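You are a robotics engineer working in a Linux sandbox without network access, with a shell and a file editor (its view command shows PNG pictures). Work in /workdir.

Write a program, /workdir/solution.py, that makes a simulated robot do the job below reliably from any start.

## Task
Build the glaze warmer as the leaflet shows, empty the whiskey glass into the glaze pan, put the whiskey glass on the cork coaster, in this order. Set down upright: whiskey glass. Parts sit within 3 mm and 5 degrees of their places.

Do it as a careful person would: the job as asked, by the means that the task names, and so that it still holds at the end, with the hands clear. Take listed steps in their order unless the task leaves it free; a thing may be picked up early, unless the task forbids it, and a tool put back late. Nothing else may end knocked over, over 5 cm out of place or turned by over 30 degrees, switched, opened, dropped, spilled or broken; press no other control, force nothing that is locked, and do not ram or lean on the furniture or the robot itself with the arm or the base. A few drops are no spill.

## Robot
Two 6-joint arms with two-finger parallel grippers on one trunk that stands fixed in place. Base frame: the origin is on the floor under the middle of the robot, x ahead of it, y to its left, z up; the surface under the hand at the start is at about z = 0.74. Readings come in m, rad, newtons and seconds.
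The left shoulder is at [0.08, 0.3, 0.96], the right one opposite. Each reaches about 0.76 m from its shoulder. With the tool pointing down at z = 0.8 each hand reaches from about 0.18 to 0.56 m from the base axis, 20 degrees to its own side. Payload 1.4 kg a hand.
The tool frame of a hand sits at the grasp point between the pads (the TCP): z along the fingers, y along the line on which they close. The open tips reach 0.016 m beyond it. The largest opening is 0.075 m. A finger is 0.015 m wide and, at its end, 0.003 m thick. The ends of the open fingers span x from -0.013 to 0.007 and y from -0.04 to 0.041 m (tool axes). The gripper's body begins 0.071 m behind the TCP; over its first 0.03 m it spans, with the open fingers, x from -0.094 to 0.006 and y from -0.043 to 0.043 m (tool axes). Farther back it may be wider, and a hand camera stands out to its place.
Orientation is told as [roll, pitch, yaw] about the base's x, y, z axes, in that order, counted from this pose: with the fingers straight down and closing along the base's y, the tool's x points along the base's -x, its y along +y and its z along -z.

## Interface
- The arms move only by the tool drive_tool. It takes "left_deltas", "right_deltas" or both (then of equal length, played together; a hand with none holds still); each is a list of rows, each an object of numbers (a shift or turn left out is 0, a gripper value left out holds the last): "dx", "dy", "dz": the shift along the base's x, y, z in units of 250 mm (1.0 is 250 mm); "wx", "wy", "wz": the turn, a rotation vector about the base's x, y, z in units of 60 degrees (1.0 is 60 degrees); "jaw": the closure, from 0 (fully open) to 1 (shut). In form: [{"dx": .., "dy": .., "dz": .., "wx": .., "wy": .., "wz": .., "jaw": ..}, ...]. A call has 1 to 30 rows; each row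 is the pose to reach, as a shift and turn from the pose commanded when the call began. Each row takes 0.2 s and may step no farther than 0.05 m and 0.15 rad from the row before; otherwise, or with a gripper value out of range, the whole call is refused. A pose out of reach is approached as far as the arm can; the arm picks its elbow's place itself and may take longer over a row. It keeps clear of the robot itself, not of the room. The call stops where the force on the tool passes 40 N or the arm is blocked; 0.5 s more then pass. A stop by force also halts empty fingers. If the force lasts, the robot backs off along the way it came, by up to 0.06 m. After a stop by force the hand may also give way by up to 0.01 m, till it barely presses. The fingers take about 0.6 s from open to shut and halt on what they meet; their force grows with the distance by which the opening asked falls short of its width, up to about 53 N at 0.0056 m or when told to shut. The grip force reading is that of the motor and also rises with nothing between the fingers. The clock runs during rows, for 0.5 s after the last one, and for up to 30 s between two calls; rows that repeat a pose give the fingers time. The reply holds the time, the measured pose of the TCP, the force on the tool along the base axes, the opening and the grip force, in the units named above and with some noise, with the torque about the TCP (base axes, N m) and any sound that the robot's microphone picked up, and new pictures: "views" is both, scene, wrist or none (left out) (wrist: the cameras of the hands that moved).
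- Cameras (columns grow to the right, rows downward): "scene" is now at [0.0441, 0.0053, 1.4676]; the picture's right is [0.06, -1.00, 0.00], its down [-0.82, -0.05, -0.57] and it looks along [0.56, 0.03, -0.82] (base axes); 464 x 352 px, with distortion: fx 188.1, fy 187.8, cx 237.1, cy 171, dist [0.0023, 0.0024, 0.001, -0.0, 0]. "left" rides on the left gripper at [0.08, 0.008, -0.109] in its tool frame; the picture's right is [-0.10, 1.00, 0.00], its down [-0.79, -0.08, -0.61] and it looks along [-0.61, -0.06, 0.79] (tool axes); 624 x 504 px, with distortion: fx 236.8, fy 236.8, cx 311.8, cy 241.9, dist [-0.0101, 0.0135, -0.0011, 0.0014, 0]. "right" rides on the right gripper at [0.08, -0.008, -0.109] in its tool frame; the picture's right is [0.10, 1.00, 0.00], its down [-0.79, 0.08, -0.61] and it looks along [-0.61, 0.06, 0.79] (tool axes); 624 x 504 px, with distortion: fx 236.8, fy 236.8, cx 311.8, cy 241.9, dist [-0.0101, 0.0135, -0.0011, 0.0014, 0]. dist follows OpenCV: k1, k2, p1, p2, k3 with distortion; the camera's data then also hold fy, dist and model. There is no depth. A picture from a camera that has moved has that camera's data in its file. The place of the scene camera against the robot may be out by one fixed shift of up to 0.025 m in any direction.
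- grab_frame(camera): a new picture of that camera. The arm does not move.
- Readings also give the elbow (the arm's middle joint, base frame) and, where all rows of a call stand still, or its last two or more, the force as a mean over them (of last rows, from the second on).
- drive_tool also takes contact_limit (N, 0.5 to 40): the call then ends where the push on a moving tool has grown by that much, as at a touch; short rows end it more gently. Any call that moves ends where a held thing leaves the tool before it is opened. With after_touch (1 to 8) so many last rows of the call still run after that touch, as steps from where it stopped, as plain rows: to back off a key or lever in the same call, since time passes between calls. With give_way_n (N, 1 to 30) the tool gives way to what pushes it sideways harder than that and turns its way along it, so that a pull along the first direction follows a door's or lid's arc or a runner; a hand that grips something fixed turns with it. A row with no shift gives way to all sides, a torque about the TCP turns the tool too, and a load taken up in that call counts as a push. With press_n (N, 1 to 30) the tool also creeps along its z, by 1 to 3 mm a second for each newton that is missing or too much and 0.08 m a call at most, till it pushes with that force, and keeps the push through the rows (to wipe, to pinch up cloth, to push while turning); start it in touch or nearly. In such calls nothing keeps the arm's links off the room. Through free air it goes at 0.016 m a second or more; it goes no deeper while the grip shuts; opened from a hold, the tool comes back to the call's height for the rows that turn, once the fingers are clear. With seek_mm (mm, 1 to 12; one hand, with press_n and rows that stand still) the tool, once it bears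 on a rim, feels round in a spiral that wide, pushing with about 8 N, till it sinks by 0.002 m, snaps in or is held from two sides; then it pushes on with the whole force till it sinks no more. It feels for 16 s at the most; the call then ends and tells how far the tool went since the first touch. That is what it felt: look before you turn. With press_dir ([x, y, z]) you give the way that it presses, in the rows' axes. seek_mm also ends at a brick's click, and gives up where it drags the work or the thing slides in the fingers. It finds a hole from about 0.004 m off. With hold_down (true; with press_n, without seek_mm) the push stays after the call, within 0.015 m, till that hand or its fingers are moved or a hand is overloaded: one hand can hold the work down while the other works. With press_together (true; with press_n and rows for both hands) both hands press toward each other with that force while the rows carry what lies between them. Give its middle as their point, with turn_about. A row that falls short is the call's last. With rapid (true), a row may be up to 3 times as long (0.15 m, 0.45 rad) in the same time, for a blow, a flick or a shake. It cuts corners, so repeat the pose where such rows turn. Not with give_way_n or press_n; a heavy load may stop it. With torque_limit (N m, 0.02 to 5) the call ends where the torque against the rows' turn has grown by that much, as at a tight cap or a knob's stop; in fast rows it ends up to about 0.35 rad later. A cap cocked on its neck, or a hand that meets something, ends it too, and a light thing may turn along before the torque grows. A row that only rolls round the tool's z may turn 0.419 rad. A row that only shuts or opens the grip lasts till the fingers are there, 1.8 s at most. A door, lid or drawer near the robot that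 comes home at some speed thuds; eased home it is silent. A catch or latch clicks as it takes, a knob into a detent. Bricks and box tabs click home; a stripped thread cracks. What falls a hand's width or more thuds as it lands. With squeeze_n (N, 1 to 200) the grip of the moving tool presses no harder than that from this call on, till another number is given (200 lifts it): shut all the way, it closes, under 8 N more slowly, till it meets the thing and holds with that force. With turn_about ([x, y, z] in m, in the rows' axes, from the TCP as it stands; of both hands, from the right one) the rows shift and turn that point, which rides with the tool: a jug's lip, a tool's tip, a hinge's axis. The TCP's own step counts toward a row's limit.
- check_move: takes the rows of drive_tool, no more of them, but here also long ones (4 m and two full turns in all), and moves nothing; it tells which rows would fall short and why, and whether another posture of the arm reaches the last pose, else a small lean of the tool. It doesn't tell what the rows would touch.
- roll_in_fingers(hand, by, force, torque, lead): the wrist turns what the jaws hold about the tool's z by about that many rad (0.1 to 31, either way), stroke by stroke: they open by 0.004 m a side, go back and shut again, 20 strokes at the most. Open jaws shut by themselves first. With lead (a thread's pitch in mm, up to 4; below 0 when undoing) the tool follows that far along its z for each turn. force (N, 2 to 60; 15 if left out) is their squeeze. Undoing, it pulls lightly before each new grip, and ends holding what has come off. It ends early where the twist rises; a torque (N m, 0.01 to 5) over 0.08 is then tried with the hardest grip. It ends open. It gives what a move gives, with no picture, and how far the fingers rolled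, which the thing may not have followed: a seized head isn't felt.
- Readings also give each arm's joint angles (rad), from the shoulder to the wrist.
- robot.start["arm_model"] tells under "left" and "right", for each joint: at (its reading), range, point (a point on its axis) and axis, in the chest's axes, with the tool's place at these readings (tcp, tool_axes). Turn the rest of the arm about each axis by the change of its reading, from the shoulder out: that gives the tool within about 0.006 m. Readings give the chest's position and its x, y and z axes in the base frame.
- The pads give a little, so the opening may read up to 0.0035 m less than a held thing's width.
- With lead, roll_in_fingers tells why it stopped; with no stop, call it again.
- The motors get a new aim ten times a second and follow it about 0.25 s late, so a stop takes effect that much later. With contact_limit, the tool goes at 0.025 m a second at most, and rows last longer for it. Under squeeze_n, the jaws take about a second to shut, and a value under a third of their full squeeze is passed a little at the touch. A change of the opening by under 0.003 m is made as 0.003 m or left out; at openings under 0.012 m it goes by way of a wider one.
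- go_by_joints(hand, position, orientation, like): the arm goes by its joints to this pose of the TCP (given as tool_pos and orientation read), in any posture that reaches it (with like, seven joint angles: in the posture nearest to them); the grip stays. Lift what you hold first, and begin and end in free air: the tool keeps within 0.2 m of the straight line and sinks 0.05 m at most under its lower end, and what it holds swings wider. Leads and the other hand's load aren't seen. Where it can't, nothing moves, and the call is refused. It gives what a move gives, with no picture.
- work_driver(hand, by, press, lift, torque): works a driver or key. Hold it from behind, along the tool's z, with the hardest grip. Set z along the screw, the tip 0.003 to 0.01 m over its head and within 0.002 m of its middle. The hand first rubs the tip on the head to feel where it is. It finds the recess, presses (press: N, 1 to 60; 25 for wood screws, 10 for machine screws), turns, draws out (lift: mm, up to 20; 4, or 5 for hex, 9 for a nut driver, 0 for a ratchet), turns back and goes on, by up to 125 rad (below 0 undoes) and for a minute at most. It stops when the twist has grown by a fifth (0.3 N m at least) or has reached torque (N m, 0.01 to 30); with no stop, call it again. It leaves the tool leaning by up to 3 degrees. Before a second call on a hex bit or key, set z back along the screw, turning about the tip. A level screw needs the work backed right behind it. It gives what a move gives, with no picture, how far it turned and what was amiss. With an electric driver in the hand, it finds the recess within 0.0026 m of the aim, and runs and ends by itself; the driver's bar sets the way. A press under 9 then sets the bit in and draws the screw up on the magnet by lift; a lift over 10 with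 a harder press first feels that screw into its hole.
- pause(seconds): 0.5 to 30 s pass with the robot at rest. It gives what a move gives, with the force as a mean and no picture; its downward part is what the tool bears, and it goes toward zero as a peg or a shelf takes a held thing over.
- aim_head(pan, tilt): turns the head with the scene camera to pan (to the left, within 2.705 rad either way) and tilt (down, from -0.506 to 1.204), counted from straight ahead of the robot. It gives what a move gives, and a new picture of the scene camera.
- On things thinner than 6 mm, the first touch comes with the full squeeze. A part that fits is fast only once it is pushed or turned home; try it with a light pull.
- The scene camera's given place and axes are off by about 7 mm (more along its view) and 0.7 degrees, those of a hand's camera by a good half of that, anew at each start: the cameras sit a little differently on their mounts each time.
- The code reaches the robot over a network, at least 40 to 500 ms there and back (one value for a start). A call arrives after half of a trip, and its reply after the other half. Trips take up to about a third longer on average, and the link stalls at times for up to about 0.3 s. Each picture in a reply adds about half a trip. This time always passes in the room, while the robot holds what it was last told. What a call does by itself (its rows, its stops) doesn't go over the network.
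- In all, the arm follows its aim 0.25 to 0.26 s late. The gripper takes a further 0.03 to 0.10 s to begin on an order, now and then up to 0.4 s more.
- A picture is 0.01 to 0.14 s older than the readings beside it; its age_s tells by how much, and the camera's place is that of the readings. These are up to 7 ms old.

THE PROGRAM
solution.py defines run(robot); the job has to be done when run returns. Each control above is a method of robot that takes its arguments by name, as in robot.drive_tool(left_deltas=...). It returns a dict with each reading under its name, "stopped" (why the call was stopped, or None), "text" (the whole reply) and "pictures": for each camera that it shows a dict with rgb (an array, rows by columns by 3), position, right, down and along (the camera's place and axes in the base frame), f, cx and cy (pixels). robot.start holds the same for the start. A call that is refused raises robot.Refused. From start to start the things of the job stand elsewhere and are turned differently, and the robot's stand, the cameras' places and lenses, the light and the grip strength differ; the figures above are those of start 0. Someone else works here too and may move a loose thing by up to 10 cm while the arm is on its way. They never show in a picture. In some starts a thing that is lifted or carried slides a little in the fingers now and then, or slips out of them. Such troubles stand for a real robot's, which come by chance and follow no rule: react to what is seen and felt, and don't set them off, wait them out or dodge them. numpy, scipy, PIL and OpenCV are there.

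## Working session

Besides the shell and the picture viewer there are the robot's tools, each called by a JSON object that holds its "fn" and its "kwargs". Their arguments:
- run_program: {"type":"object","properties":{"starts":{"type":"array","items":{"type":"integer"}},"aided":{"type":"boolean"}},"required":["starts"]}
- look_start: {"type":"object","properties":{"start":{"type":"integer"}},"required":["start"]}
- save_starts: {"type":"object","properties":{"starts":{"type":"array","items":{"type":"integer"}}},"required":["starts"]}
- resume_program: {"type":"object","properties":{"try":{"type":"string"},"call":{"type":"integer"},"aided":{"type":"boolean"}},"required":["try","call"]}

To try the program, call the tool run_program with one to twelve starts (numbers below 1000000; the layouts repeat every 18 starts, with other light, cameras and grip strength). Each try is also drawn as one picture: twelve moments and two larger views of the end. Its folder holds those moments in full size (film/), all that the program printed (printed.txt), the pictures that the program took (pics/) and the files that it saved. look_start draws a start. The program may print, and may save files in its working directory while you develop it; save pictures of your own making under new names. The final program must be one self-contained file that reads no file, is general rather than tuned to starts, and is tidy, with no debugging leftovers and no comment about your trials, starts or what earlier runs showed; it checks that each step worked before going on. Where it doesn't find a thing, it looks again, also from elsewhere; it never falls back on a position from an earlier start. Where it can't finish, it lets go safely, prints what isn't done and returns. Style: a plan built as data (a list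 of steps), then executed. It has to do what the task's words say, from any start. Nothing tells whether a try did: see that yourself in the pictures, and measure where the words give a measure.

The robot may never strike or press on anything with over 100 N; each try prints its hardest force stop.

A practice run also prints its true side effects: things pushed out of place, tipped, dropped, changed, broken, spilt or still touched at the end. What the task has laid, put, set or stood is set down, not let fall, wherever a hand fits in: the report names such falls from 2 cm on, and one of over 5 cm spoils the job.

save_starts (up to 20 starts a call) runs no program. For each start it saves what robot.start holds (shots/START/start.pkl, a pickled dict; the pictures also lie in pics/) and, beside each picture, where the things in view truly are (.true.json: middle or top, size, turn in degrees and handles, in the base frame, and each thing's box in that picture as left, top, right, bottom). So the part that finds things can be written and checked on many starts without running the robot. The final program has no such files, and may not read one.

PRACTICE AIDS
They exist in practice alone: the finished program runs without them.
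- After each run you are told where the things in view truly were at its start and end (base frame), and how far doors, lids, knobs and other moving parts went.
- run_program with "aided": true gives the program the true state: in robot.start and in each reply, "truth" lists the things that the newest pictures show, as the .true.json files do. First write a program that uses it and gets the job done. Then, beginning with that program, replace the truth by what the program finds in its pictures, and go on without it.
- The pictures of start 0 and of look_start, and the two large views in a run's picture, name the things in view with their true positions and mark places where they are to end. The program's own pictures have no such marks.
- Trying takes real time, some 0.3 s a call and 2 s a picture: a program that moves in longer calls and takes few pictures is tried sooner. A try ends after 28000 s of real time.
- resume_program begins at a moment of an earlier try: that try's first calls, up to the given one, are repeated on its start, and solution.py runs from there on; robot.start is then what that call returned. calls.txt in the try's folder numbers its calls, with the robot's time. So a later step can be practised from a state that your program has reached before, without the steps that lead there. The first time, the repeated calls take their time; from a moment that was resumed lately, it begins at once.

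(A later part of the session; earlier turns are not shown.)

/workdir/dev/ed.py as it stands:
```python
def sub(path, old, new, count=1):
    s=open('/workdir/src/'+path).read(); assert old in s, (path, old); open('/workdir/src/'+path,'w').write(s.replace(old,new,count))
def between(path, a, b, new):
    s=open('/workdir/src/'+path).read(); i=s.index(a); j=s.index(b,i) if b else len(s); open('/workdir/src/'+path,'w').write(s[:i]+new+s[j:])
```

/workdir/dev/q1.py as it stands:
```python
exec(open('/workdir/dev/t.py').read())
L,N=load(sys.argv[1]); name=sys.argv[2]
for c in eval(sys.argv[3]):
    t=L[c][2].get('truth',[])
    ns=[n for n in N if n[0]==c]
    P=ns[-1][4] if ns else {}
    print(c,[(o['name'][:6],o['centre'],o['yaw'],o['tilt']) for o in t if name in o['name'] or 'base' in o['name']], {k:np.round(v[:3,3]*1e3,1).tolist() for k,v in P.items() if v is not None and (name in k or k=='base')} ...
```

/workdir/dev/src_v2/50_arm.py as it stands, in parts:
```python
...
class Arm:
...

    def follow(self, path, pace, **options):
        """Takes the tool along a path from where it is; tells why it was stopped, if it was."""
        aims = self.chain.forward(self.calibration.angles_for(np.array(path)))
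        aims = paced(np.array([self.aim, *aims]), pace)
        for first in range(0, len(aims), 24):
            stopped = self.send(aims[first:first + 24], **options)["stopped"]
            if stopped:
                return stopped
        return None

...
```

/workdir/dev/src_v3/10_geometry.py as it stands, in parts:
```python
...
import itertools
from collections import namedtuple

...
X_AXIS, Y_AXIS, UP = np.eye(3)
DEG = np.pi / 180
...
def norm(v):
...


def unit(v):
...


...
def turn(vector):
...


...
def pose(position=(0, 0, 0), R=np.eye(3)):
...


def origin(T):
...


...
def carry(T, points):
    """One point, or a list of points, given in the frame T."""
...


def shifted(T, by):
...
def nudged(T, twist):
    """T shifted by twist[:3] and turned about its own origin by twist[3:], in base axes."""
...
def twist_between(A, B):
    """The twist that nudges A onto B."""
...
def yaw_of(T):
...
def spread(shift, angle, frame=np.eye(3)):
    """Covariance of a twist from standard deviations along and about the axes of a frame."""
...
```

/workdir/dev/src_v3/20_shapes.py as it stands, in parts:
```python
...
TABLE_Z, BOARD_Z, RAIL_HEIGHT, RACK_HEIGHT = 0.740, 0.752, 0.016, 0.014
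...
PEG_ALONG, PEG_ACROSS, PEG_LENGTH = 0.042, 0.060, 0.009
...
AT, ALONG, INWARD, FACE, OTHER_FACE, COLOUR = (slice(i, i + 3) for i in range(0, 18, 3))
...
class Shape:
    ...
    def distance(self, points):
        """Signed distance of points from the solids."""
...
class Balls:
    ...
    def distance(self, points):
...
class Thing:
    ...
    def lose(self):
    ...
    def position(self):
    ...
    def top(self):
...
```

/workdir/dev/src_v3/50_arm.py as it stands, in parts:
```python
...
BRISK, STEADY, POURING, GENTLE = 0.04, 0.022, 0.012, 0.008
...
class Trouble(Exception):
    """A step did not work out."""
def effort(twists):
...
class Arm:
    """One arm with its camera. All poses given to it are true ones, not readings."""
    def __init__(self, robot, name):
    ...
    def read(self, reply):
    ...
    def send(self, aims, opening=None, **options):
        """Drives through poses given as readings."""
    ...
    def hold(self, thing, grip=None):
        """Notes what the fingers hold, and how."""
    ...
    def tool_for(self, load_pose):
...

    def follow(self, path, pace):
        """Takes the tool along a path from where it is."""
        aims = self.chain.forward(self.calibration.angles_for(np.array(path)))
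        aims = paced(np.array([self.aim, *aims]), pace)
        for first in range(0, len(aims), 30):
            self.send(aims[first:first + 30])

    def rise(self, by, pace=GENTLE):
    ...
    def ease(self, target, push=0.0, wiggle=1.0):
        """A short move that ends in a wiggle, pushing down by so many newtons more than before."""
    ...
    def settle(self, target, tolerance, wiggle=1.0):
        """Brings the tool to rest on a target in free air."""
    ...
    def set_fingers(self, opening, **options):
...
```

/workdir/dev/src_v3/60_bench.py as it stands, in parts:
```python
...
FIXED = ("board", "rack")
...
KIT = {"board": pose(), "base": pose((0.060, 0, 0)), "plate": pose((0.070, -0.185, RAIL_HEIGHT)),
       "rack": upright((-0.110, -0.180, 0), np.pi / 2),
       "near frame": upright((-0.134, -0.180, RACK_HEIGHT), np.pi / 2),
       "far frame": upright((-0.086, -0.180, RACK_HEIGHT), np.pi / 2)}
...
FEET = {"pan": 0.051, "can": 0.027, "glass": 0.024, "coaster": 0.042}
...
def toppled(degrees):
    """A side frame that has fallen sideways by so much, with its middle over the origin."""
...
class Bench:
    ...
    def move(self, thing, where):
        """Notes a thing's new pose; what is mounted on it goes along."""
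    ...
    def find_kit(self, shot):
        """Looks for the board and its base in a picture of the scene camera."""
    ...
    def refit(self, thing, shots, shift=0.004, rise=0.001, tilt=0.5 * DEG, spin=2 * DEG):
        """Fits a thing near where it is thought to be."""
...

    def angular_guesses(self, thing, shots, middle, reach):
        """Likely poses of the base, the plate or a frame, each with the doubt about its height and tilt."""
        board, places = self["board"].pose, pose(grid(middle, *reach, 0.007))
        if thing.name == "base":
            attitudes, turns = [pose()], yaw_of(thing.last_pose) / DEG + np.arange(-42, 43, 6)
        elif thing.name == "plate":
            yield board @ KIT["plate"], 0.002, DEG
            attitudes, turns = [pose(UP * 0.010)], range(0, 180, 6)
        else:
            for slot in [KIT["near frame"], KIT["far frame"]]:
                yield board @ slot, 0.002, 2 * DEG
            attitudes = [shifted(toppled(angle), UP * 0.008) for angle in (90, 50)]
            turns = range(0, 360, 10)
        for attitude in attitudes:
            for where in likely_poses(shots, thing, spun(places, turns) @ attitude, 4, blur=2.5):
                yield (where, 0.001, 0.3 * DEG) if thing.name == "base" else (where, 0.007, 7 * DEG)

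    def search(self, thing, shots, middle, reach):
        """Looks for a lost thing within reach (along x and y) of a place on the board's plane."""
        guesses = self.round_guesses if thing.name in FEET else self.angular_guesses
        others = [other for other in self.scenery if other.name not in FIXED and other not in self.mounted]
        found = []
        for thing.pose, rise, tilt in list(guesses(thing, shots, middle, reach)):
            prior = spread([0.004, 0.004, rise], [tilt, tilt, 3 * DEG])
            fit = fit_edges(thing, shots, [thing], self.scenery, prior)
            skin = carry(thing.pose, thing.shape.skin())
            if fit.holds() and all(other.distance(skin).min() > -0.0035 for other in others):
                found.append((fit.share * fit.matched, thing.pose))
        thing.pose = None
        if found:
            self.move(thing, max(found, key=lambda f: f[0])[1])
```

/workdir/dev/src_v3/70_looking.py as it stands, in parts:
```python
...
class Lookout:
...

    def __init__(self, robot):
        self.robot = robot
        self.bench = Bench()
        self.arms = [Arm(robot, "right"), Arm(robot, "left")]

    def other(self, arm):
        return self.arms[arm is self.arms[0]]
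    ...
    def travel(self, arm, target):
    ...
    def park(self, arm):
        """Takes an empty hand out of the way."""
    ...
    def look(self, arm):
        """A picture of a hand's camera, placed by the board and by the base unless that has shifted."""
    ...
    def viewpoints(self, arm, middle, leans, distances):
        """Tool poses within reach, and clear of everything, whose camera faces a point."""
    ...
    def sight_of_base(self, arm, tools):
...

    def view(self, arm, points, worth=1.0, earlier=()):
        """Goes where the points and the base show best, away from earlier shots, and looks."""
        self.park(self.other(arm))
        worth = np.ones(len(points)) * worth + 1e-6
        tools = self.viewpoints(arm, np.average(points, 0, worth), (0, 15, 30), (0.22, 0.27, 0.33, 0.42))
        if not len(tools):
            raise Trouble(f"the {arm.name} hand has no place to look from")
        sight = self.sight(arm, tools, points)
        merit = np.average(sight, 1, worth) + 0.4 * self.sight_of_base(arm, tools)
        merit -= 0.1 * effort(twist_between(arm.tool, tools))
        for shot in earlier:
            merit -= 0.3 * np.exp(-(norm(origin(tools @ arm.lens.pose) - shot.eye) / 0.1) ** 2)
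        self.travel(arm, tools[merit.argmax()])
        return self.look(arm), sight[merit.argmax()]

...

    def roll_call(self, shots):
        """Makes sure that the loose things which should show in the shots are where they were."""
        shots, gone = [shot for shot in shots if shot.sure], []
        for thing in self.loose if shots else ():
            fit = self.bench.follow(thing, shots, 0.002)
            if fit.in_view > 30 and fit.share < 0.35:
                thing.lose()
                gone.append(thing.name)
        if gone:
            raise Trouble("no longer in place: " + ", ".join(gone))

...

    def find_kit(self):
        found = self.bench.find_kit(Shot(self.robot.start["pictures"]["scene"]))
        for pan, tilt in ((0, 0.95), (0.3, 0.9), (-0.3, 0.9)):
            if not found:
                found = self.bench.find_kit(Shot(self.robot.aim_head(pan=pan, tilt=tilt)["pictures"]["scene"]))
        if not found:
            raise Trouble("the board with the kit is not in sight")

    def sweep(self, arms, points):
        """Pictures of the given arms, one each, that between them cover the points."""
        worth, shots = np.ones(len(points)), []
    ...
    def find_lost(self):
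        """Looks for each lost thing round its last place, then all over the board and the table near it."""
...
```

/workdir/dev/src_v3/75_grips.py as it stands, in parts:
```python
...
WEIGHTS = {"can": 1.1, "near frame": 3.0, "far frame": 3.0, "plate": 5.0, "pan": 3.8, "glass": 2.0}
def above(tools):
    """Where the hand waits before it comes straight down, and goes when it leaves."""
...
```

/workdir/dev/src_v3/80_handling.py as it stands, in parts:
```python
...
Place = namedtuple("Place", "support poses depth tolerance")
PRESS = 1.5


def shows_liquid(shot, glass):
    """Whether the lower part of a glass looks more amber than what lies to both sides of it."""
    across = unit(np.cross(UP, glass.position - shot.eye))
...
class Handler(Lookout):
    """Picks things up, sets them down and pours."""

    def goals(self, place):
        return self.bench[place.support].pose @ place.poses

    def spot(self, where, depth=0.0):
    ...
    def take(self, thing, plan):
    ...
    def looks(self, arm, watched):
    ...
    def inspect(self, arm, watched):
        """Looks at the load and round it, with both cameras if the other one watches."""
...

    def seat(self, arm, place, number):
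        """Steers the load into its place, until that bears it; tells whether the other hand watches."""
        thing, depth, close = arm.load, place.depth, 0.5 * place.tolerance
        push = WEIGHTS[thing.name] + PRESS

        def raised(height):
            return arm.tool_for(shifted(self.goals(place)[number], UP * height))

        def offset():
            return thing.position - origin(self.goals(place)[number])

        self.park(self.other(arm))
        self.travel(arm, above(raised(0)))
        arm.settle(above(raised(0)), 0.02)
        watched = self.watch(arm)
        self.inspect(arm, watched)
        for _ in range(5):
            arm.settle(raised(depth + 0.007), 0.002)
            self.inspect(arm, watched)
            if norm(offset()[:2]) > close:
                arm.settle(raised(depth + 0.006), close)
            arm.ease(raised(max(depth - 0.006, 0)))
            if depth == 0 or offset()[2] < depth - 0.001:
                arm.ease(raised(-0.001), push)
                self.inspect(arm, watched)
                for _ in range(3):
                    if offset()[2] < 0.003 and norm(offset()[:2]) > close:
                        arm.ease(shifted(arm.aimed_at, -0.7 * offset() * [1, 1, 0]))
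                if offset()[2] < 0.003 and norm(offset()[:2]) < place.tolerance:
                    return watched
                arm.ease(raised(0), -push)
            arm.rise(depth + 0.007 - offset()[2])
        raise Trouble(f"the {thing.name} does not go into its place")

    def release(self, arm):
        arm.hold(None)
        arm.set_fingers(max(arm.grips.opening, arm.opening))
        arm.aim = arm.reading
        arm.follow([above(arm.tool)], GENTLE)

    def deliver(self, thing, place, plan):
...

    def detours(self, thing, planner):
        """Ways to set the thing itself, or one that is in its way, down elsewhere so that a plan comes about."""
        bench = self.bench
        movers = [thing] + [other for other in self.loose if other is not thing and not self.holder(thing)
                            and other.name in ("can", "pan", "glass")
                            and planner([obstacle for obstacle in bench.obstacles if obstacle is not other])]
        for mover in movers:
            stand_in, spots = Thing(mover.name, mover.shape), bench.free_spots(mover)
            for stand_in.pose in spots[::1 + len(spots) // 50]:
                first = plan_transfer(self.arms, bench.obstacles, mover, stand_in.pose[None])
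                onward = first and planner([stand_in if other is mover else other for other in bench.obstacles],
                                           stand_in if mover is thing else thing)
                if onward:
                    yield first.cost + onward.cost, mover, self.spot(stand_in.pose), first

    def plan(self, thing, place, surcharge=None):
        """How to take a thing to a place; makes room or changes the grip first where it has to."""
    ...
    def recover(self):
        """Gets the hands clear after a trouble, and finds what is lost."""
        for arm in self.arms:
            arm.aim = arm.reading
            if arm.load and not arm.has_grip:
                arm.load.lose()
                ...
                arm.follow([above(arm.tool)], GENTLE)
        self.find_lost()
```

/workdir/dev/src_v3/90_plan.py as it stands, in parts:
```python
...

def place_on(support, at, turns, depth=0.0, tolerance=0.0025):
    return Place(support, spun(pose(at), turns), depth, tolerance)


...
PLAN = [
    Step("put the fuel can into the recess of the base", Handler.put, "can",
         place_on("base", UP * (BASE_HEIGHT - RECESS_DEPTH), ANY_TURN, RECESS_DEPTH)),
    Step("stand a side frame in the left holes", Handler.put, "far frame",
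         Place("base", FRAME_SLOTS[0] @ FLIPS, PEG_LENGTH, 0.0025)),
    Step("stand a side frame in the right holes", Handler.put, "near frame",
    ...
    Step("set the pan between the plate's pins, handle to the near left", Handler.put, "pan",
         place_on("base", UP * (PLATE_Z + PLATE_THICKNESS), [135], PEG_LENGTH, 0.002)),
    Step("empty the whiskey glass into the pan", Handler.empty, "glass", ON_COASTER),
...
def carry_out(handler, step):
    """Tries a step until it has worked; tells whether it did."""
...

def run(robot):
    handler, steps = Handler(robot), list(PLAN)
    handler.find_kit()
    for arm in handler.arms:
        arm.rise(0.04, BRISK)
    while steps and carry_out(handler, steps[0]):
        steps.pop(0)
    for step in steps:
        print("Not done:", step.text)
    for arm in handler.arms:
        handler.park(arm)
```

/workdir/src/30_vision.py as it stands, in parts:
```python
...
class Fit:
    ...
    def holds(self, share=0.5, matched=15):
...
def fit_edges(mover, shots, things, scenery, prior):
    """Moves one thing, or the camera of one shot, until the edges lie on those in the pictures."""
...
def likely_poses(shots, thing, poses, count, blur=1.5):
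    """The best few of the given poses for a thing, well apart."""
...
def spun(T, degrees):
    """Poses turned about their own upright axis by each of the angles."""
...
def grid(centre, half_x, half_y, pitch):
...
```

```bash
cd /workdir && export OMP_NUM_THREADS=1 OPENBLAS_NUM_THREADS=1; cat > /tmp/e2.py <<'E'
exec(open('/workdir/dev/ed.py').read())
# --- looking
sub('70_looking.py','''        self.arms = [Arm(robot, "right"), Arm(robot, "left")]
''','''        self.arms = [Arm(robot, "right"), Arm(robot, "left")]
        self.watched_from = defaultdict(list)
''')
sub('10_geometry.py','from collections import namedtuple','from collections import defaultdict, namedtuple\nfrom contextlib import suppress')
between('70_looking.py','    def view(self','    def roll_call','''    def staleness(self, arm, tools, earlier):
        """How much the view from each tool pose would repeat that of earlier eyes."""
        return sum(np.exp(-(norm(origin(tools @ arm.lens.pose) - eye) / 0.1) ** 2) for eye in earlier)

    def view(self, arm, points, worth=1.0, earlier=()):
        """Goes where the points and the base show best, away from earlier shots, and looks."""
        self.park(self.other(arm))
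        worth = np.ones(len(points)) * worth + 1e-6
        tools = self.viewpoints(arm, np.average(points, 0, worth), (0, 15, 30), (0.22, 0.27, 0.33, 0.42))
        if not len(tools):
            raise Trouble(f"the {arm.name} hand has no place to look from")
        sight = self.sight(arm, tools, points)
        merit = np.average(sight, 1, worth) + 0.4 * self.sight_of_base(arm, tools)
        merit -= 0.1 * effort(twist_between(arm.tool, tools))
        merit -= 0.3 * self.staleness(arm, tools, [shot.eye for shot in earlier])
        self.travel(arm, tools[merit.argmax()])
        return self.look(arm), sight[merit.argmax()]

    def watch(self, arm, goal):
        """Brings the other hand's camera to a new place with a side view of the arm's load and its goal, if it can."""
        watcher, load = self.other(arm), arm.load
        tools = self.viewpoints(watcher, origin(goal) + UP * 0.03, (0, 15, 30, 45), (0.22, 0.27, 0.33))
        if not len(tools):
            return False
        lines = unit(load.position - origin(tools @ watcher.lens.pose))
        own_line = unit((load.position - origin(arm.tool @ arm.lens.pose)) * [1, 1, 0])
        outline = carry(np.array([load.pose, goal]), load.shape.edges[::8, AT]).reshape(-1, 3)
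        merit = 1.5 * self.sight(watcher, tools, outline, load).mean(1) + self.sight_of_base(watcher, tools)
        merit += np.abs(np.cross(lines, own_line)[:, 2]) - 0.5 * self.staleness(watcher, tools, self.watched_from[load])
        self.watched_from[load].append(origin(tools[merit.argmax()] @ watcher.lens.pose))
        self.travel(watcher, tools[merit.argmax()])
        return True

''')
# --- handling
between('80_handling.py','    def seat(self','    def detours','''    def seat(self, arm, place, number):
        """Steers the load into its place, until that bears it; tells whether the other hand watches."""
        thing, depth, close = arm.load, place.depth, 0.5 * place.tolerance
        push, down = WEIGHTS[thing.name] + PRESS, place.tolerance + 0.001

        def raised(height, feeler=np.zeros(6)):
            return arm.tool_for(shifted(nudged(self.goals(place)[number], feeler), UP * height))

        def offset():
            return thing.position - origin(self.goals(place)[number])

        self.park(self.other(arm))
        self.travel(arm, above(raised(0)))
        arm.settle(above(raised(0)), 0.02)
        watched = self.watch(arm, self.goals(place)[number])
        self.inspect(arm, watched)
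        for feeler in self.chance.normal(0, FEELING, (4, 6)) * [[0], [0], [1], [1]]:
            arm.settle(raised(depth + 0.007), 0.002)
            self.inspect(arm, watched)
            if norm(offset()[:2] - feeler[:2]) > close:
                arm.settle(raised(depth + 0.006, feeler), close)
            arm.ease(raised(max(depth - 0.006, 0), feeler))
            if depth == 0 or offset()[2] < depth - 0.001:
                arm.ease(raised(-0.001), push)
                self.inspect(arm, watched)
                for _ in range(3):
                    if offset()[2] < down and norm(offset()[:2]) > close:
                        arm.ease(shifted(arm.aimed_at, -0.7 * offset() * [1, 1, 0]))
                if offset()[2] < down and norm(offset()[:2]) < place.tolerance:
                    return watched
                arm.ease(raised(0), -push)
            arm.rise(depth + 0.007 - offset()[2])
        raise Trouble(f"the {thing.name} does not go into its place")

    def release(self, arm):
        arm.hold(None)
        arm.set_fingers(max(arm.grips.opening, arm.opening))
        arm.aim = arm.reading
        arm.follow([above(arm.tool)], GENTLE)

    def deliver(self, thing, place, plan):
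        """Takes a thing to a place, lets go and looks whether it sits there."""
        arm = plan.arm
        if arm.load is not thing:
            self.take(thing, plan)
        watched = self.seat(arm, place, plan.goal)
        self.release(arm)
        shots = self.looks(arm, watched)
        shots.append(self.view(arm, thing.top[None] + UP * 0.002, earlier=shots)[0])
        goal = self.goals(place)[plan.goal]
        fit = self.bench.refit(thing, [shot for shot in shots if shot.sure] or shots, 0.002, 0.002, DEG)
        error = twist_between(goal, thing.pose)
        if fit.in_view > 30 and fit.share < 0.4:
            thing.lose()
            raise Trouble(f"the {thing.name} does not show in its place")
        if norm(error[:2]) > place.tolerance or error[2] > place.tolerance + 0.0005 or norm(error[3:]) > 3 * DEG:
            raise Trouble(f"the {thing.name} sits off its place")
        if place.depth:
            thing.pose = goal

''')
sub('80_handling.py','''PRESS = 1.5
''','''PRESS = 1.5

# How widely a part that will not go in is tried beside where the cameras put its place.
FEELING = [0.001, 0.001, 0, 0, 0, 1.2 * DEG]
''')
sub('80_handling.py','''    def goals(self, place):''','''    def __init__(self, robot):
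        super().__init__(robot)
        self.chance = np.random.default_rng(0)

    def goals(self, place):''')
sub('80_handling.py','''        self.find_lost()
''','''        self.find_lost()

    def put_back(self, arm):
        """Lets go of a load where it was taken or, failing that, on whatever lies under it."""
        thing = arm.load
        try:
            self.seat(arm, self.spot(thing.last_pose, PEG_LENGTH if "frame" in thing.name else 0), 0)
        except Trouble:
            with suppress(Trouble):
                arm.follow([shifted(arm.tool, UP * (TABLE_Z - thing.position[2]))], GENTLE, contact_limit=8)
        self.release(arm)

    def withdraw(self, arm):
        """Frees a hand and takes it out of the way."""
        if arm.load and arm.has_grip:
            self.put_back(arm)
        elif arm.load:
            self.release(arm)
        self.park(arm)
''')
sub('50_arm.py','''    def follow(self, path, pace):''','''    def follow(self, path, pace, **options):''')
sub('50_arm.py','''            self.send(aims[first:first + 30])''','''            self.send(aims[first:first + 30], **options)''')
sub('90_plan.py','tolerance=0.0025):','tolerance=0.003):')
sub('90_plan.py','PEG_LENGTH, 0.0025)','PEG_LENGTH, 0.003)',2)
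sub('90_plan.py','PEG_LENGTH, 0.002)','PEG_LENGTH, 0.0021)')
sub('80_handling.py','arm.load, place.depth, 0.5 * place.tolerance','arm.load, place.depth, 0.42 * place.tolerance')
between('90_plan.py','def run(robot)',None,'''def run(robot):
    handler, steps = Handler(robot), list(PLAN)
    try:
        handler.get_ready()
    except Trouble as trouble:
        print("Cannot begin:", trouble)
    else:
        while steps and carry_out(handler, steps[0]):
            steps.pop(0)
        for arm in handler.arms:
            try:
                handler.withdraw(arm)
            except Trouble as trouble:
                print(f"Trouble clearing the {arm.name} hand: {trouble}")
    for step in steps:
        print("Not done:", step.text)
''')
sub('70_looking.py','''    def find_kit(self):
''','''    def get_ready(self):
        """Finds the board with the kit and lifts both hands clear of it."""
''')
sub('70_looking.py','''            raise Trouble("the board with the kit is not in sight")
''','''            raise Trouble("the board with the kit is not in sight")
        for arm in self.arms:
            arm.rise(0.04, BRISK)
''')
# --- search
between('60_bench.py','    def angular_guesses',None,'''    def angular_guesses(self, thing, shots, middle, reach):
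        """Likely poses of the base, the plate or a frame, each with the doubt about its height and tilt."""
        board, places = self["board"].pose, pose(grid(middle, *reach, 0.007))
        if thing.name == "base":
            attitudes = [(pose(), yaw_of(thing.last_pose) / DEG + np.arange(-42, 43, 6))]
        elif thing.name == "plate":
            yield board @ KIT["plate"], 0.002, DEG
            attitudes = [(pose(UP * 0.010), range(0, 180, 6))]
        else:
            for lean, slot in itertools.product((0, -15, 15, -30, 30), ("near frame", "far frame")):
                yield board @ KIT[slot] @ pose(R=turn(lean * DEG * X_AXIS)), 0.002, 4 * DEG
            attitudes = [(shifted(toppled(angle), UP * 0.008), range(0, last, 10))
                         for angle, last in ((90, 180), (55, 360), (25, 360))]
        for attitude, turns in attitudes:
            for where in likely_poses(shots, thing, spun(places, turns) @ attitude, 4, blur=2.5):
                yield (where, 0.001, 0.3 * DEG) if thing.name == "base" else (where, 0.007, 7 * DEG)

    def search(self, thing, shots, middle, reach):
        """Looks for a lost thing within reach (along x and y) of a place on the board's plane."""
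        guesses = self.round_guesses if thing.name in FEET else self.angular_guesses
        others = [other for other in self.scenery if other.name not in FIXED and other not in self.mounted]
        found = []
        for thing.pose, rise, tilt in guesses(thing, shots, middle, reach):
            prior = spread([0.004, 0.004, rise], [tilt, tilt, 3 * DEG])
            fit = fit_edges(thing, shots, [thing], self.scenery, prior)
            skin = carry(thing.pose, thing.shape.skin())
            if fit.holds() and all(other.distance(skin).min() > -0.0035 for other in others):
                found.append((fit.share * fit.matched, thing.pose))
                if fit.holds(0.8, 100):
                    break
        thing.pose = None
        if found:
            self.move(thing, max(found, key=lambda f: f[0])[1])


''')
E
python3 /tmp/e2.py; ./build.sh dev/full.py; sed -n 30,128p src/10_geometry.py; cat dev/fake.py | head -40
```

```text
def wrap(angle):
    return (angle + np.pi) % (2 * np.pi) - np.pi


def times(amounts, vector):
    return np.asarray(amounts, float)[..., None] * vector


def turn(vector):
    vector = np.asarray(vector, float)
    return Rotation.from_rotvec(vector.reshape(-1, 3)).as_matrix().reshape(vector.shape + (3,))


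def turn_vector(R):
    return Rotation.from_matrix(R.reshape(-1, 3, 3)).as_rotvec().reshape(R.shape[:-1])


def pose(position=(0, 0, 0), R=np.eye(3)):
    T = np.zeros(np.broadcast_shapes(np.shape(position)[:-1], R.shape[:-2]) + (4, 4))
    T[..., :3, :3], T[..., :3, 3], T[..., 3, 3] = R, position, 1
    return T


def origin(T):
    return T[..., :3, 3]


def axes(T):
    return T[..., :3, :3]


def upright(position=(0, 0, 0), yaw=0.0):
    return pose(position, turn(times(yaw, UP)))


def carry(T, points):
    """One point, or a list of points, given in the frame T."""
    points = np.asarray(points, float)
    if points.ndim == 1:
        return axes(T) @ points + origin(T)
    return points @ axes(T).swapaxes(-1, -2) + origin(T)[..., None, :]


def shifted(T, by):
    return pose(origin(T) + by, axes(T))


def nudged(T, twist):
    """T shifted by twist[:3] and turned about its own origin by twist[3:], in base axes."""
    return pose(origin(T) + twist[..., :3], turn(twist[..., 3:]) @ axes(T))


def twist_between(A, B):
    """The twist that nudges A onto B."""
    return np.concatenate([origin(B) - origin(A), turn_vector(axes(B) @ axes(A).swapaxes(-1, -2))], -1)


def yaw_of(T):
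    return np.arctan2(T[..., 1, 0] - T[..., 0, 1], T[..., 0, 0] + T[..., 1, 1])


def heading_of(T):
    """The way that a tool's fingers lean."""
    return np.arctan2(-T[..., 0, 1], T[..., 1, 1])


def tilt_of(T):
    return np.arccos(np.clip(T[..., 2, 2], -1, 1))


def tool_axes(heading, lean, roll=0.0):
    """Fingers leaning from straight down towards a heading, then rolled about that heading."""
    return turn(times(heading, UP)) @ turn(times(roll, X_AXIS)) @ turn(times(lean, -Y_AXIS)) @ FINGERS_DOWN


def orthonormal(R):
    u, _, vt = np.linalg.svd(R)
    return u @ vt


def spread(shift, angle, frame=np.eye(3)):
    """Covariance of a twist from standard deviations along and about the axes of a frame."""
    root = np.kron(np.eye(2), frame) @ np.diag(np.r_[np.ones(3) * shift, np.ones(3) * angle] + 1e-6)
    return root @ root.T


def spread_about(pivot, T, shift, angle):
    """Covariance of the twist of T if it shifts along and turns about the axes of a pivot."""
    lever = np.eye(6)
    lever[:3, 3:] = np.cross(np.eye(3), origin(T) - origin(pivot)).T
    return lever @ spread(shift, angle, axes(pivot)) @ lever.T


def combinations(*choices):
    """Every combination of the given values, as one array for each kind."""
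    return np.array(list(itertools.product(*choices)), float).T

# kinematic stand-in robot for dry runs (no pictures)
class Fake:
    class Refused(Exception): pass
    def __init__(s,n):
        s.start=pickle.load(open(f'/workdir/shots/{n}/start.pkl','rb'));s.state=dict(s.start);s.rows=0
    def drive_tool(s,**kw):
        h='left' if 'left_deltas' in kw else 'right';rows=kw[h+'_deltas'];assert len(rows)<=30
        T=pose(s.state[h+'_tool_pos'],Rotation.from_euler('xyz',s.state[h+'_orientation']).as_matrix()@FINGERS_DOWN)
        P=nudged(T,np.array([[r[k] for k in ROW_KEYS] for r in rows])*ROW_UNITS);Q=np.array([T,*P]);d=twist_between(Q[:-1],Q[1:])
        assert norm(d[:,:3]).max()<.05 and norm(d[:,3:]).max()<.15,d
        s.rows+=len(rows);s.state=dict(s.state);s.state[h+'_tool_pos']=origin(P[-1]);s.state[h+'_orientation']=Rotation.from_matrix(axes(P[-1])@FINGERS_DOWN).as_euler('xyz')
        if 'jaw' in rows[-1]: s.state[h+'_opening']=WIDEST*(1-rows[-1]['jaw'])
        return s.state
```

```bash
cd /workdir && export OMP_NUM_THREADS=1 OPENBLAS_NUM_THREADS=1; cat > /tmp/e3.py <<'E'
exec(open('/workdir/dev/ed.py').read())
between('60_bench.py','        for thing.pose, rise, tilt in guesses',None,'''        for thing.pose, rise, tilt in guesses(thing, shots, middle, reach):
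            prior = spread([0.004, 0.004, rise], [tilt, tilt, 3 * DEG])
            fit = fit_edges(thing, shots, [thing], self.scenery, prior)
            where, thing.pose = thing.pose, None
            skin = carry(where, thing.shape.skin())
            if fit.holds() and all(other.distance(skin).min() > -0.0035 for other in others):
                found.append((fit.share * fit.matched, where))
                if fit.holds(0.8, 100):
                    break
        if found:
            self.move(thing, max(found, key=lambda f: f[0])[1])


''')
E
python3 /tmp/e3.py; ./build.sh dev/full.py
```

```text
(no output)
```

{"fn": "run_program", "kwargs": {"starts": [2,8,12,13,14,15,17,4], "aided": true}}

```text
start 2: the program ran to its end; ended at 182 s after 67 calls; force stops 0; side effects: none; picture: runs/017_start2/film.png
truly, at the start (base frame, m): fuel can middle [0.382, -0.097, 0.772], turned -17.0 degrees; side frame middle [0.408, -0.265, 0.797], turned 0.0 degrees; side frame middle [0.456, -0.265, 0.797], turned 0.0 degrees; top plate middle [0.612, -0.27, 0.774], turned -90.0 degrees; glaze pan middle [0.568, 0.1, 0.794], turned -180.0 degrees; whiskey glass middle [0.407, -0.004, 0.792], turned -85.0 degrees; cork coaster middle [0.4, 0.117, 0.755], turned -4.0 degrees; white prep board middle [0.542, -0.085, 0.754], turned -90.0 degrees; warmer base middle [0.602, -0.085, 0.76], turned -90.0 degrees
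truly, at the end (base frame, m): fuel can middle [0.602, -0.086, 0.778], turned -17.0 degrees; side frame middle [0.408, -0.265, 0.797], turned 0.0 degrees; side frame middle [0.601, 0.008, 0.767], turned 90.0 degrees; top plate middle [0.612, -0.27, 0.774], turned -90.0 degrees; glaze pan middle [0.567, 0.101, 0.794], turned -179.0 degrees; whiskey glass middle [0.407, -0.004, 0.792], turned -85.0 degrees; cork coaster middle [0.4, 0.117, 0.755], turned -4.0 degrees
   [60] STOPPED stopped in row 30 (right hand): the held thing left the tool; the commanded pose is now the measured one
Trouble trying to stand a side frame in the left holes: [60] the right hand was stopped: stopped in row 30 (right hand): the held thing left the tool; the commanded pose is now the measured one
Trouble trying to stand a side frame in the left holes: [66] no hand can take the far frame where it has to go
Trouble trying to stand a side frame in the left holes: [66] no hand can take the far frame where it has to go
Trouble trying to stand a side frame in the left holes: [66] no hand can take the far frame where it has to go
Trouble trying to stand a side frame in the left holes: [66] no hand can take the far frame where it has to go
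Trouble trying to stand a side frame in the left holes: [66] no hand can take the far frame where it has to go
Not done: stand a side frame in the left holes
Not done: stand a side frame in the right holes
Not done: lay the top plate on the frames' pegs
Not done: set the pan between the plate's pins, handle to the near left
Not done: empty the whiskey glass into the pan
Not done: set the whiskey glass on the coaster
calls 67 sim time 182.4 cpu 36.4

start 8: the program ran to its end; ended at 601 s after 226 calls; force stops 0; side effects: none; picture: runs/017_start8/film.png
truly, at the start (base frame, m): fuel can middle [0.287, -0.152, 0.772], turned 171.0 degrees; side frame middle [0.308, -0.265, 0.797], turned 0.0 degrees; side frame middle [0.356, -0.265, 0.797], turned 0.0 degrees; top plate middle [0.512, -0.27, 0.774], turned -90.0 degrees; glaze pan middle [0.468, 0.1, 0.794], turned -180.0 degrees; whiskey glass middle [0.316, 0.06, 0.792], turned -179.0 degrees; cork coaster middle [0.304, 0.203, 0.753], turned 0.0 degrees; white prep board middle [0.442, -0.085, 0.754], turned -90.0 degrees; warmer base middle [0.502, -0.085, 0.76], turned -90.0 degrees; glaze warmer leaflet middle [0.768, -0.063, 0.873], turned -101.0 degrees
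truly, at the end (base frame, m): fuel can middle [0.502, -0.085, 0.778], turned -179.0 degrees; side frame middle [0.502, -0.145, 0.8], turned -90.0 degrees; side frame middle [0.501, -0.025, 0.8], turned -90.0 degrees; top plate middle [0.502, -0.085, 0.837], turned -89.0 degrees; glaze pan middle [0.471, -0.055, 0.877], turned 136.0 degrees; whiskey glass middle [0.304, 0.216, 0.794], turned -170.0 degrees; cork coaster middle [0.304, 0.203, 0.753], turned -1.0 degrees
calls 226 sim time 600.6 cpu 44.3

start 12: the program ran to its end; ended at 665 s after 236 calls; force stops 0; side effects: none; picture: runs/017_start12/film.png
truly, at the start (base frame, m): fuel can middle [0.226, -0.118, 0.772], turned -164.0 degrees; side frame middle [0.258, -0.315, 0.797], turned 0.0 degrees; side frame middle [0.306, -0.315, 0.797], turned 0.0 degrees; top plate middle [0.462, -0.32, 0.774], turned -90.0 degrees; glaze pan middle [0.418, 0.05, 0.794], turned -180.0 degrees; whiskey glass middle [0.227, 0.003, 0.792], turned -150.0 degrees; cork coaster middle [0.27, 0.097, 0.755], turned -90.0 degrees; white prep board middle [0.392, -0.135, 0.754], turned -90.0 degrees; warmer base middle [0.452, -0.135, 0.76], turned -90.0 degrees; glaze warmer leaflet middle [0.709, -0.105, 0.873], turned -84.0 degrees
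truly, at the end (base frame, m): fuel can middle [0.452, -0.136, 0.778], turned -63.0 degrees; side frame middle [0.451, -0.195, 0.8], turned 90.0 degrees; side frame middle [0.451, -0.075, 0.8], turned 90.0 degrees; top plate middle [0.451, -0.135, 0.837], turned -90.0 degrees; glaze pan middle [0.421, -0.107, 0.877], turned 137.0 degrees; whiskey glass middle [0.27, 0.093, 0.798], turned 170.0 degrees; cork coaster middle [0.27, 0.098, 0.755], turned -90.0 degrees
calls 236 sim time 665.1 cpu 47.4

start 13: the program ran to its end; ended at 582 s after 234 calls; force stops 0; side effects: none; picture: runs/017_start13/film.png
truly, at the start (base frame, m): fuel can middle [0.275, -0.139, 0.772], turned -134.0 degrees; side frame middle [0.308, -0.265, 0.797], turned 0.0 degrees; side frame middle [0.356, -0.265, 0.797], turned 0.0 degrees; top plate middle [0.512, -0.27, 0.774], turned -90.0 degrees; glaze pan middle [0.468, 0.1, 0.794], turned -180.0 degrees; whiskey glass middle [0.281, 0.046, 0.792], turned -109.0 degrees; cork coaster middle [0.32, 0.147, 0.755], turned -90.0 degrees; white prep board middle [0.442, -0.085, 0.754], turned -90.0 degrees; warmer base middle [0.502, -0.085, 0.76], turned -90.0 degrees; glaze warmer leaflet middle [0.738, -0.087, 0.873], turned -91.0 degrees
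truly, at the end (base frame, m): fuel can middle [0.502, -0.086, 0.778], turned -114.0 degrees; side frame middle [0.502, -0.145, 0.8], turned -90.0 degrees; side frame middle [0.502, -0.025, 0.8], turned -90.0 degrees; top plate middle [0.502, -0.085, 0.837], turned -90.0 degrees; glaze pan middle [0.471, -0.056, 0.877], turned 136.0 degrees; whiskey glass middle [0.321, 0.148, 0.798], turned -129.0 degrees; cork coaster middle [0.32, 0.147, 0.755], turned -90.0 degrees
calls 234 sim time 582.3 cpu 43.9

start 14: the program ran to its end; ended at 756 s after 294 calls; force stops 0; side effects: none; picture: runs/017_start14/film.png
truly, at the start (base frame, m): fuel can middle [0.349, -0.049, 0.772], turned 129.0 degrees; side frame middle [0.358, -0.165, 0.797], turned 0.0 degrees; side frame middle [0.406, -0.165, 0.797], turned 0.0 degrees; top plate middle [0.562, -0.17, 0.774], turned -90.0 degrees; glaze pan middle [0.542, 0.289, 0.794], turned 77.0 degrees; whiskey glass middle [0.343, 0.107, 0.792], turned 144.0 degrees; cork coaster middle [0.37, 0.247, 0.755], turned -90.0 degrees; white prep board middle [0.492, 0.015, 0.754], turned -90.0 degrees; warmer base middle [0.552, 0.015, 0.76], turned -90.0 degrees
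truly, at the end (base frame, m): fuel can middle [0.553, 0.015, 0.778], turned 129.0 degrees; side frame middle [0.551, -0.045, 0.8], turned -90.0 degrees; side frame middle [0.551, 0.075, 0.8], turned 90.0 degrees; top plate middle [0.551, 0.015, 0.837], turned -90.0 degrees; glaze pan middle [0.521, 0.046, 0.877], turned 136.0 degrees; whiskey glass middle [0.371, 0.246, 0.798], turned 53.0 degrees; cork coaster middle [0.37, 0.247, 0.755], turned -90.0 degrees
Trouble trying to stand a side frame in the left holes: [85] the far frame does not go into its place
Trouble trying to empty the whiskey glass into the pan: [238] the glass cannot be tipped as it is held
calls 294 sim time 755.4 cpu 58.8

start 15: the program ran to its end; ended at 598 s after 236 calls; force stops 0; side effects: none; picture: runs/017_start15/film.png
truly, at the start (base frame, m): fuel can middle [0.456, -0.054, 0.772], turned -113.0 degrees; side frame middle [0.408, -0.165, 0.797], turned 0.0 degrees; side frame middle [0.456, -0.165, 0.797], turned 0.0 degrees; top plate middle [0.612, -0.17, 0.774], turned -90.0 degrees; glaze pan middle [0.568, 0.2, 0.794], turned -180.0 degrees; whiskey glass middle [0.382, 0.071, 0.792], turned -102.0 degrees; cork coaster middle [0.389, 0.217, 0.755], turned 66.0 degrees; white prep board middle [0.542, 0.015, 0.754], turned -90.0 degrees; warmer base middle [0.602, 0.015, 0.76], turned -90.0 degrees
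truly, at the end (base frame, m): fuel can middle [0.602, 0.015, 0.778], turned -62.0 degrees; side frame middle [0.602, -0.045, 0.8], turned -90.0 degrees; side frame middle [0.602, 0.075, 0.8], turned 90.0 degrees; top plate middle [0.602, 0.014, 0.837], turned -90.0 degrees; glaze pan middle [0.57, 0.046, 0.877], turned 136.0 degrees; whiskey glass middle [0.392, 0.214, 0.798], turned 178.0 degrees; cork coaster middle [0.39, 0.216, 0.755], turned 66.0 degrees
calls 236 sim time 597.4 cpu 48.5

start 17: the program ran to its end; ended at 580 s after 224 calls; force stops 0; side effects: none; picture: runs/017_start17/film.png
truly, at the start (base frame, m): fuel can middle [0.317, -0.055, 0.772], turned -40.0 degrees; side frame middle [0.258, -0.165, 0.797], turned 0.0 degrees; side frame middle [0.306, -0.165, 0.797], turned 0.0 degrees; top plate middle [0.462, -0.17, 0.774], turned -90.0 degrees; glaze pan middle [0.418, 0.2, 0.794], turned -180.0 degrees; whiskey glass middle [0.289, 0.082, 0.792], turned 76.0 degrees; cork coaster middle [0.241, 0.227, 0.755], turned 27.0 degrees; warmer base middle [0.452, 0.015, 0.76], turned -90.0 degrees; white prep board middle [0.392, 0.015, 0.754], turned -90.0 degrees; glaze warmer leaflet middle [0.713, 0.025, 0.873], turned -82.0 degrees
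truly, at the end (base frame, m): fuel can middle [0.452, 0.015, 0.778], turned 20.0 degrees; side frame middle [0.452, -0.045, 0.8], turned -90.0 degrees; side frame middle [0.452, 0.075, 0.8], turned 90.0 degrees; top plate middle [0.452, 0.015, 0.837], turned -90.0 degrees; glaze pan middle [0.42, 0.045, 0.877], turned 134.0 degrees; whiskey glass middle [0.241, 0.226, 0.798], turned 75.0 degrees; cork coaster middle [0.241, 0.227, 0.755], turned 27.0 degrees
calls 224 sim time 580.0 cpu 46.8

start 4: the program ran to its end; ended at 702 s after 271 calls; force stops 0; side effects: none; picture: runs/017_start4/film.png
truly, at the start (base frame, m): fuel can middle [0.291, -0.041, 0.772], turned 88.0 degrees; side frame middle [0.308, -0.265, 0.797], turned 0.0 degrees; side frame middle [0.356, -0.265, 0.797], turned 0.0 degrees; top plate middle [0.512, -0.27, 0.774], turned -90.0 degrees; glaze pan middle [0.468, 0.1, 0.794], turned -180.0 degrees; whiskey glass middle [0.275, 0.059, 0.792], turned -56.0 degrees; cork coaster middle [0.287, 0.166, 0.755], turned -3.0 degrees; white prep board middle [0.442, -0.085, 0.754], turned -90.0 degrees; warmer base middle [0.502, -0.085, 0.76], turned -90.0 degrees; glaze warmer leaflet middle [0.748, -0.128, 0.873], turned -91.0 degrees
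truly, at the end (base frame, m): fuel can middle [0.502, -0.085, 0.778], turned 86.0 degrees; side frame middle [0.501, -0.025, 0.8], turned -89.0 degrees; top plate middle [0.502, -0.085, 0.837], turned -90.0 degrees; glaze pan middle [0.471, -0.055, 0.877], turned 136.0 degrees; whiskey glass middle [0.288, 0.169, 0.798], turned -56.0 degrees; cork coaster middle [0.287, 0.166, 0.755], turned -4.0 degrees
Trouble trying to put the fuel can into the recess of the base: [23] the fingers have missed the can
Trouble trying to stand a side frame in the left holes: [65] no longer in place: near frame
   [80] STOPPED stopped in row 7 (right hand): the held thing left the tool; the commanded pose is now the measured one
Trouble trying to stand a side frame in the left holes: [80] the right hand was stopped: stopped in row 7 (right hand): the held thing left the tool; the commanded pose is now the measured one
calls 271 sim time 701.6 cpu 67.7
```

```bash
cd /workdir && export OMP_NUM_THREADS=1 OPENBLAS_NUM_THREADS=1; python3 dev/stat.py 017; awk -F'[][]' '$2>=56' runs/017_start2/dbg.txt | grep -E "TROUBLE|search|truth|====|--|fingers|measured" | cut -c1-170 | head -12;  awk -F'[][]' '$2>=15 && $2<=90' runs/017_start4/dbg.txt | grep -E "TROUBLE|search|truth|====|--|fingers|measured|^.(19|20|64|65). .*(can|frame) share" | cut -c1-170; python3 dev/q1.py 017_start4 can "[10,15,17,19,20,21,26]"
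```

```text
017_start12 can 1.0/0/0/0 frame+1 1.0/0/0/0 frame-1 1.0/0/0/0 plate 1.0/-0/0/0 pan 2.8/-0/2/0 glass 5.0/43/0
017_start13 can 1.0/0/0/0 frame+1 0.0/0/0/0 frame-1 0.0/0/0/0 plate 0.0/-0/0/0 pan 2.2/-0/1/0 glass 1.4/43/0
017_start14 can 1.0/0/-0/0 frame+1 1.0/0/0/0 frame-1 1.0/0/0/0 plate 1.0/-0/0/0 pan 1.0/-0/1/0 glass 1.4/43/0
017_start15 can 0.0/0/0/0 frame+1 0.0/0/0/0 frame-1 0.0/0/0/0 plate 1.0/-0/0/0 pan 0.1/-0/1/0 glass 2.8/43/0
017_start17 can 0.0/0/-0/0 frame+1 0.0/0/0/0 frame-1 0.0/0/0/0 plate 0.0/-0/0/0 pan 2.3/-0/-1/0 glass 1.0/43/0
017_start2 can 1.0/0/-0/0 frame+1 33.0/-33/0/106 frame-1 - plate 185.3/-63/0/0 pan 187.0/-83/46/0 glass 121.2/37/0
017_start4 can 0.0/0/-0/0 frame+1 1.0/0/1/0 frame-1 1.0/0/0/0 plate 0.0/-0/0/0 pan 1.4/-0/1/0 glass 3.2/43/0
017_start8 can 0.0/0/0/0 frame+1 1.0/0/0/0 frame-1 0.0/0/0/0 plate 0.0/-0/1/0 pan 1.4/-0/1/0 glass 13.0/41/14
[56] fingers right 0.0078 58.9 [-0.1  0.6 -0.3]
[59] measured 
[59] -- seat far frame right grip z-lean 55
[60] TROUBLE the right hand was stopped: stopped in row 30 (right hand): the held thing left the tool; the commanded pose is now the measured one
[61] fingers right 0.0299 0.0 [ 0.6 -0.5  0.4]
[66] search far frame (array([0.614 , 0.0376, 0.7592]), -3, 74)
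[66]    truth side frame [0.408, -0.265, 0.797] 0.0 0 [0.757, 0.837]
[66]    truth side frame [0.601, 0.008, 0.767] 90.0 106 [0.751, 0.783]
[66] TROUBLE no hand can take the far frame where it has to go
[66] TROUBLE no hand can take the far frame where it has to go
[66] TROUBLE no hand can take the far frame where it has to go
[66] TROUBLE no hand can take the far frame where it has to go
[18] fingers right 0.0750 0.1 [-0.8 -0.3 -0.4]
[20]   fit [20] near frame share 0.00 of 0 (0.0 0.0 0.0 mm, 0.0 0.0 0.0 deg) sd (4.0 4.0 1.0 mm, 0.5 0.5 2.0 deg)
[20]   fit [20] far frame share 0.00 of 0 (0.0 0.0 0.0 mm, 0.0 0.0 0.0 deg) sd (4.0 4.0 1.0 mm, 0.5 0.5 2.0 deg)
[20]   fit [20] can share 0.87 of 59 (1.6 0.4 -0.9 mm, 0.1 0.1 -0.0 deg) sd (0.4 0.5 0.4 mm, 0.3 0.4 2.0 deg)
[20]   fit [20] can share 0.87 of 59 (0.1 0.3 -0.3 mm, 0.1 0.1 -0.0 deg) sd (0.4 0.5 0.4 mm, 0.3 0.4 2.0 deg)
[23] fingers right 0.0000 10.4 [0.4 0.7 0.9]
[23] TROUBLE the fingers have missed the can
[24] fingers right 0.0750 0.2 [-0.3  0.2 -0.1]
[29] search can (array([ 0.3551, -0.0882,  0.7523]), 0, 0)
[29]    truth fuel can [0.351, -0.089, 0.772] 85.0 0 [0.752, 0.792]
[33] fingers right 0.0750 0.0 [ 0.2  1.1 -0.3]
[38] fingers right 0.0543 35.0 [0.  0.6 0.3]
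[41] measured 
[41] -- seat can right grip z-lean 45
[46] measured (-3.1 0.5 81.9 mm, 0.3 0.4 0.1 deg)
[49] measured (-0.4 -1.4 18.8 mm, -0.1 -0.0 -0.1 deg)
[56] measured (0.2 -0.1 0.5 mm, 0.1 -0.0 0.3 deg)
[57] fingers right 0.0750 0.0 [-0.9  0.3  1.5]
[63]    truth fuel can [0.502, -0.085, 0.778] 86.0 0 [0.758, 0.798]
[63] ===== stand a side frame in the left holes t 163.9
[65]   fit [65] near frame share 0.31 of 37 (0.2 -0.3 0.0 mm, 0.0 0.0 0.0 deg) sd (0.5 3.7 1.0 mm, 0.5 0.5 0.4 deg)
[65]   fit [65] far frame share 0.55 of 86 (0.4 -0.5 0.0 mm, 0.0 -0.1 -0.0 deg) sd (0.3 1.0 1.0 mm, 0.5 0.3 0.2 deg)
[65] TROUBLE no longer in place: near frame
[69] search near frame (array([ 0.3125, -0.2641,  0.7667]), 90, 0)
[69]    truth side frame [0.308, -0.265, 0.797] 0.0 0 [0.757, 0.837]
[69]    truth side frame [0.356, -0.265, 0.797] 0.0 0 [0.757, 0.837]
[73] fingers right 0.0300 0.1 [ 0.1 -0.4  0.3]
[78] fingers right 0.0077 53.9 [-0.3 -0.3  0.8]
[80] TROUBLE the right hand was stopped: stopped in row 7 (right hand): the held thing left the tool; the commanded pose is now the measured one
[81] fingers right 0.0300 0.1 [-0.8  0.5 -0.4]
[86] search far frame (array([ 0.3609, -0.2644,  0.7657]), 91, 0)
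[86]    truth side frame [0.308, -0.265, 0.797] 0.0 0 [0.757, 0.837]
[86]    truth side frame [0.356, -0.266, 0.797] 0.0 0 [0.757, 0.837]
[90] fingers right 0.0300 0.1 [-0.2 -0.1  0.1]
10 [('fuel c', [0.291, -0.041, 0.772], 88.0, 0)] {}
15 [('fuel c', [0.291, -0.041, 0.772], 88.0, 0), ('warmer', [0.502, -0.085, 0.76], -90.0, 0)] {}
17 [('fuel c', [0.291, -0.041, 0.772], 88.0, 0), ('warmer', [0.502, -0.085, 0.76], -90.0, 0)] {}
19 [('fuel c', [0.291, -0.041, 0.772], 88.0, 0), ('warmer', [0.502, -0.085, 0.76], -90.0, 0)] {}
20 [('fuel c', [0.291, -0.041, 0.772], 88.0, 0), ('warmer', [0.502, -0.085, 0.76], -90.0, 0)] {'base': [505.8, -83.2, 752.0], 'can': [296.5, -39.1, 751.9]}
21 [('fuel c', [0.349, -0.088, 0.772], 85.0, 0), ('warmer', [0.502, -0.085, 0.76], -90.0, 0)] {}
26 [('fuel c', [0.351, -0.089, 0.772], 85.0, 0), ('warmer', [0.502, -0.085, 0.76], -90.0, 0)] {}
```

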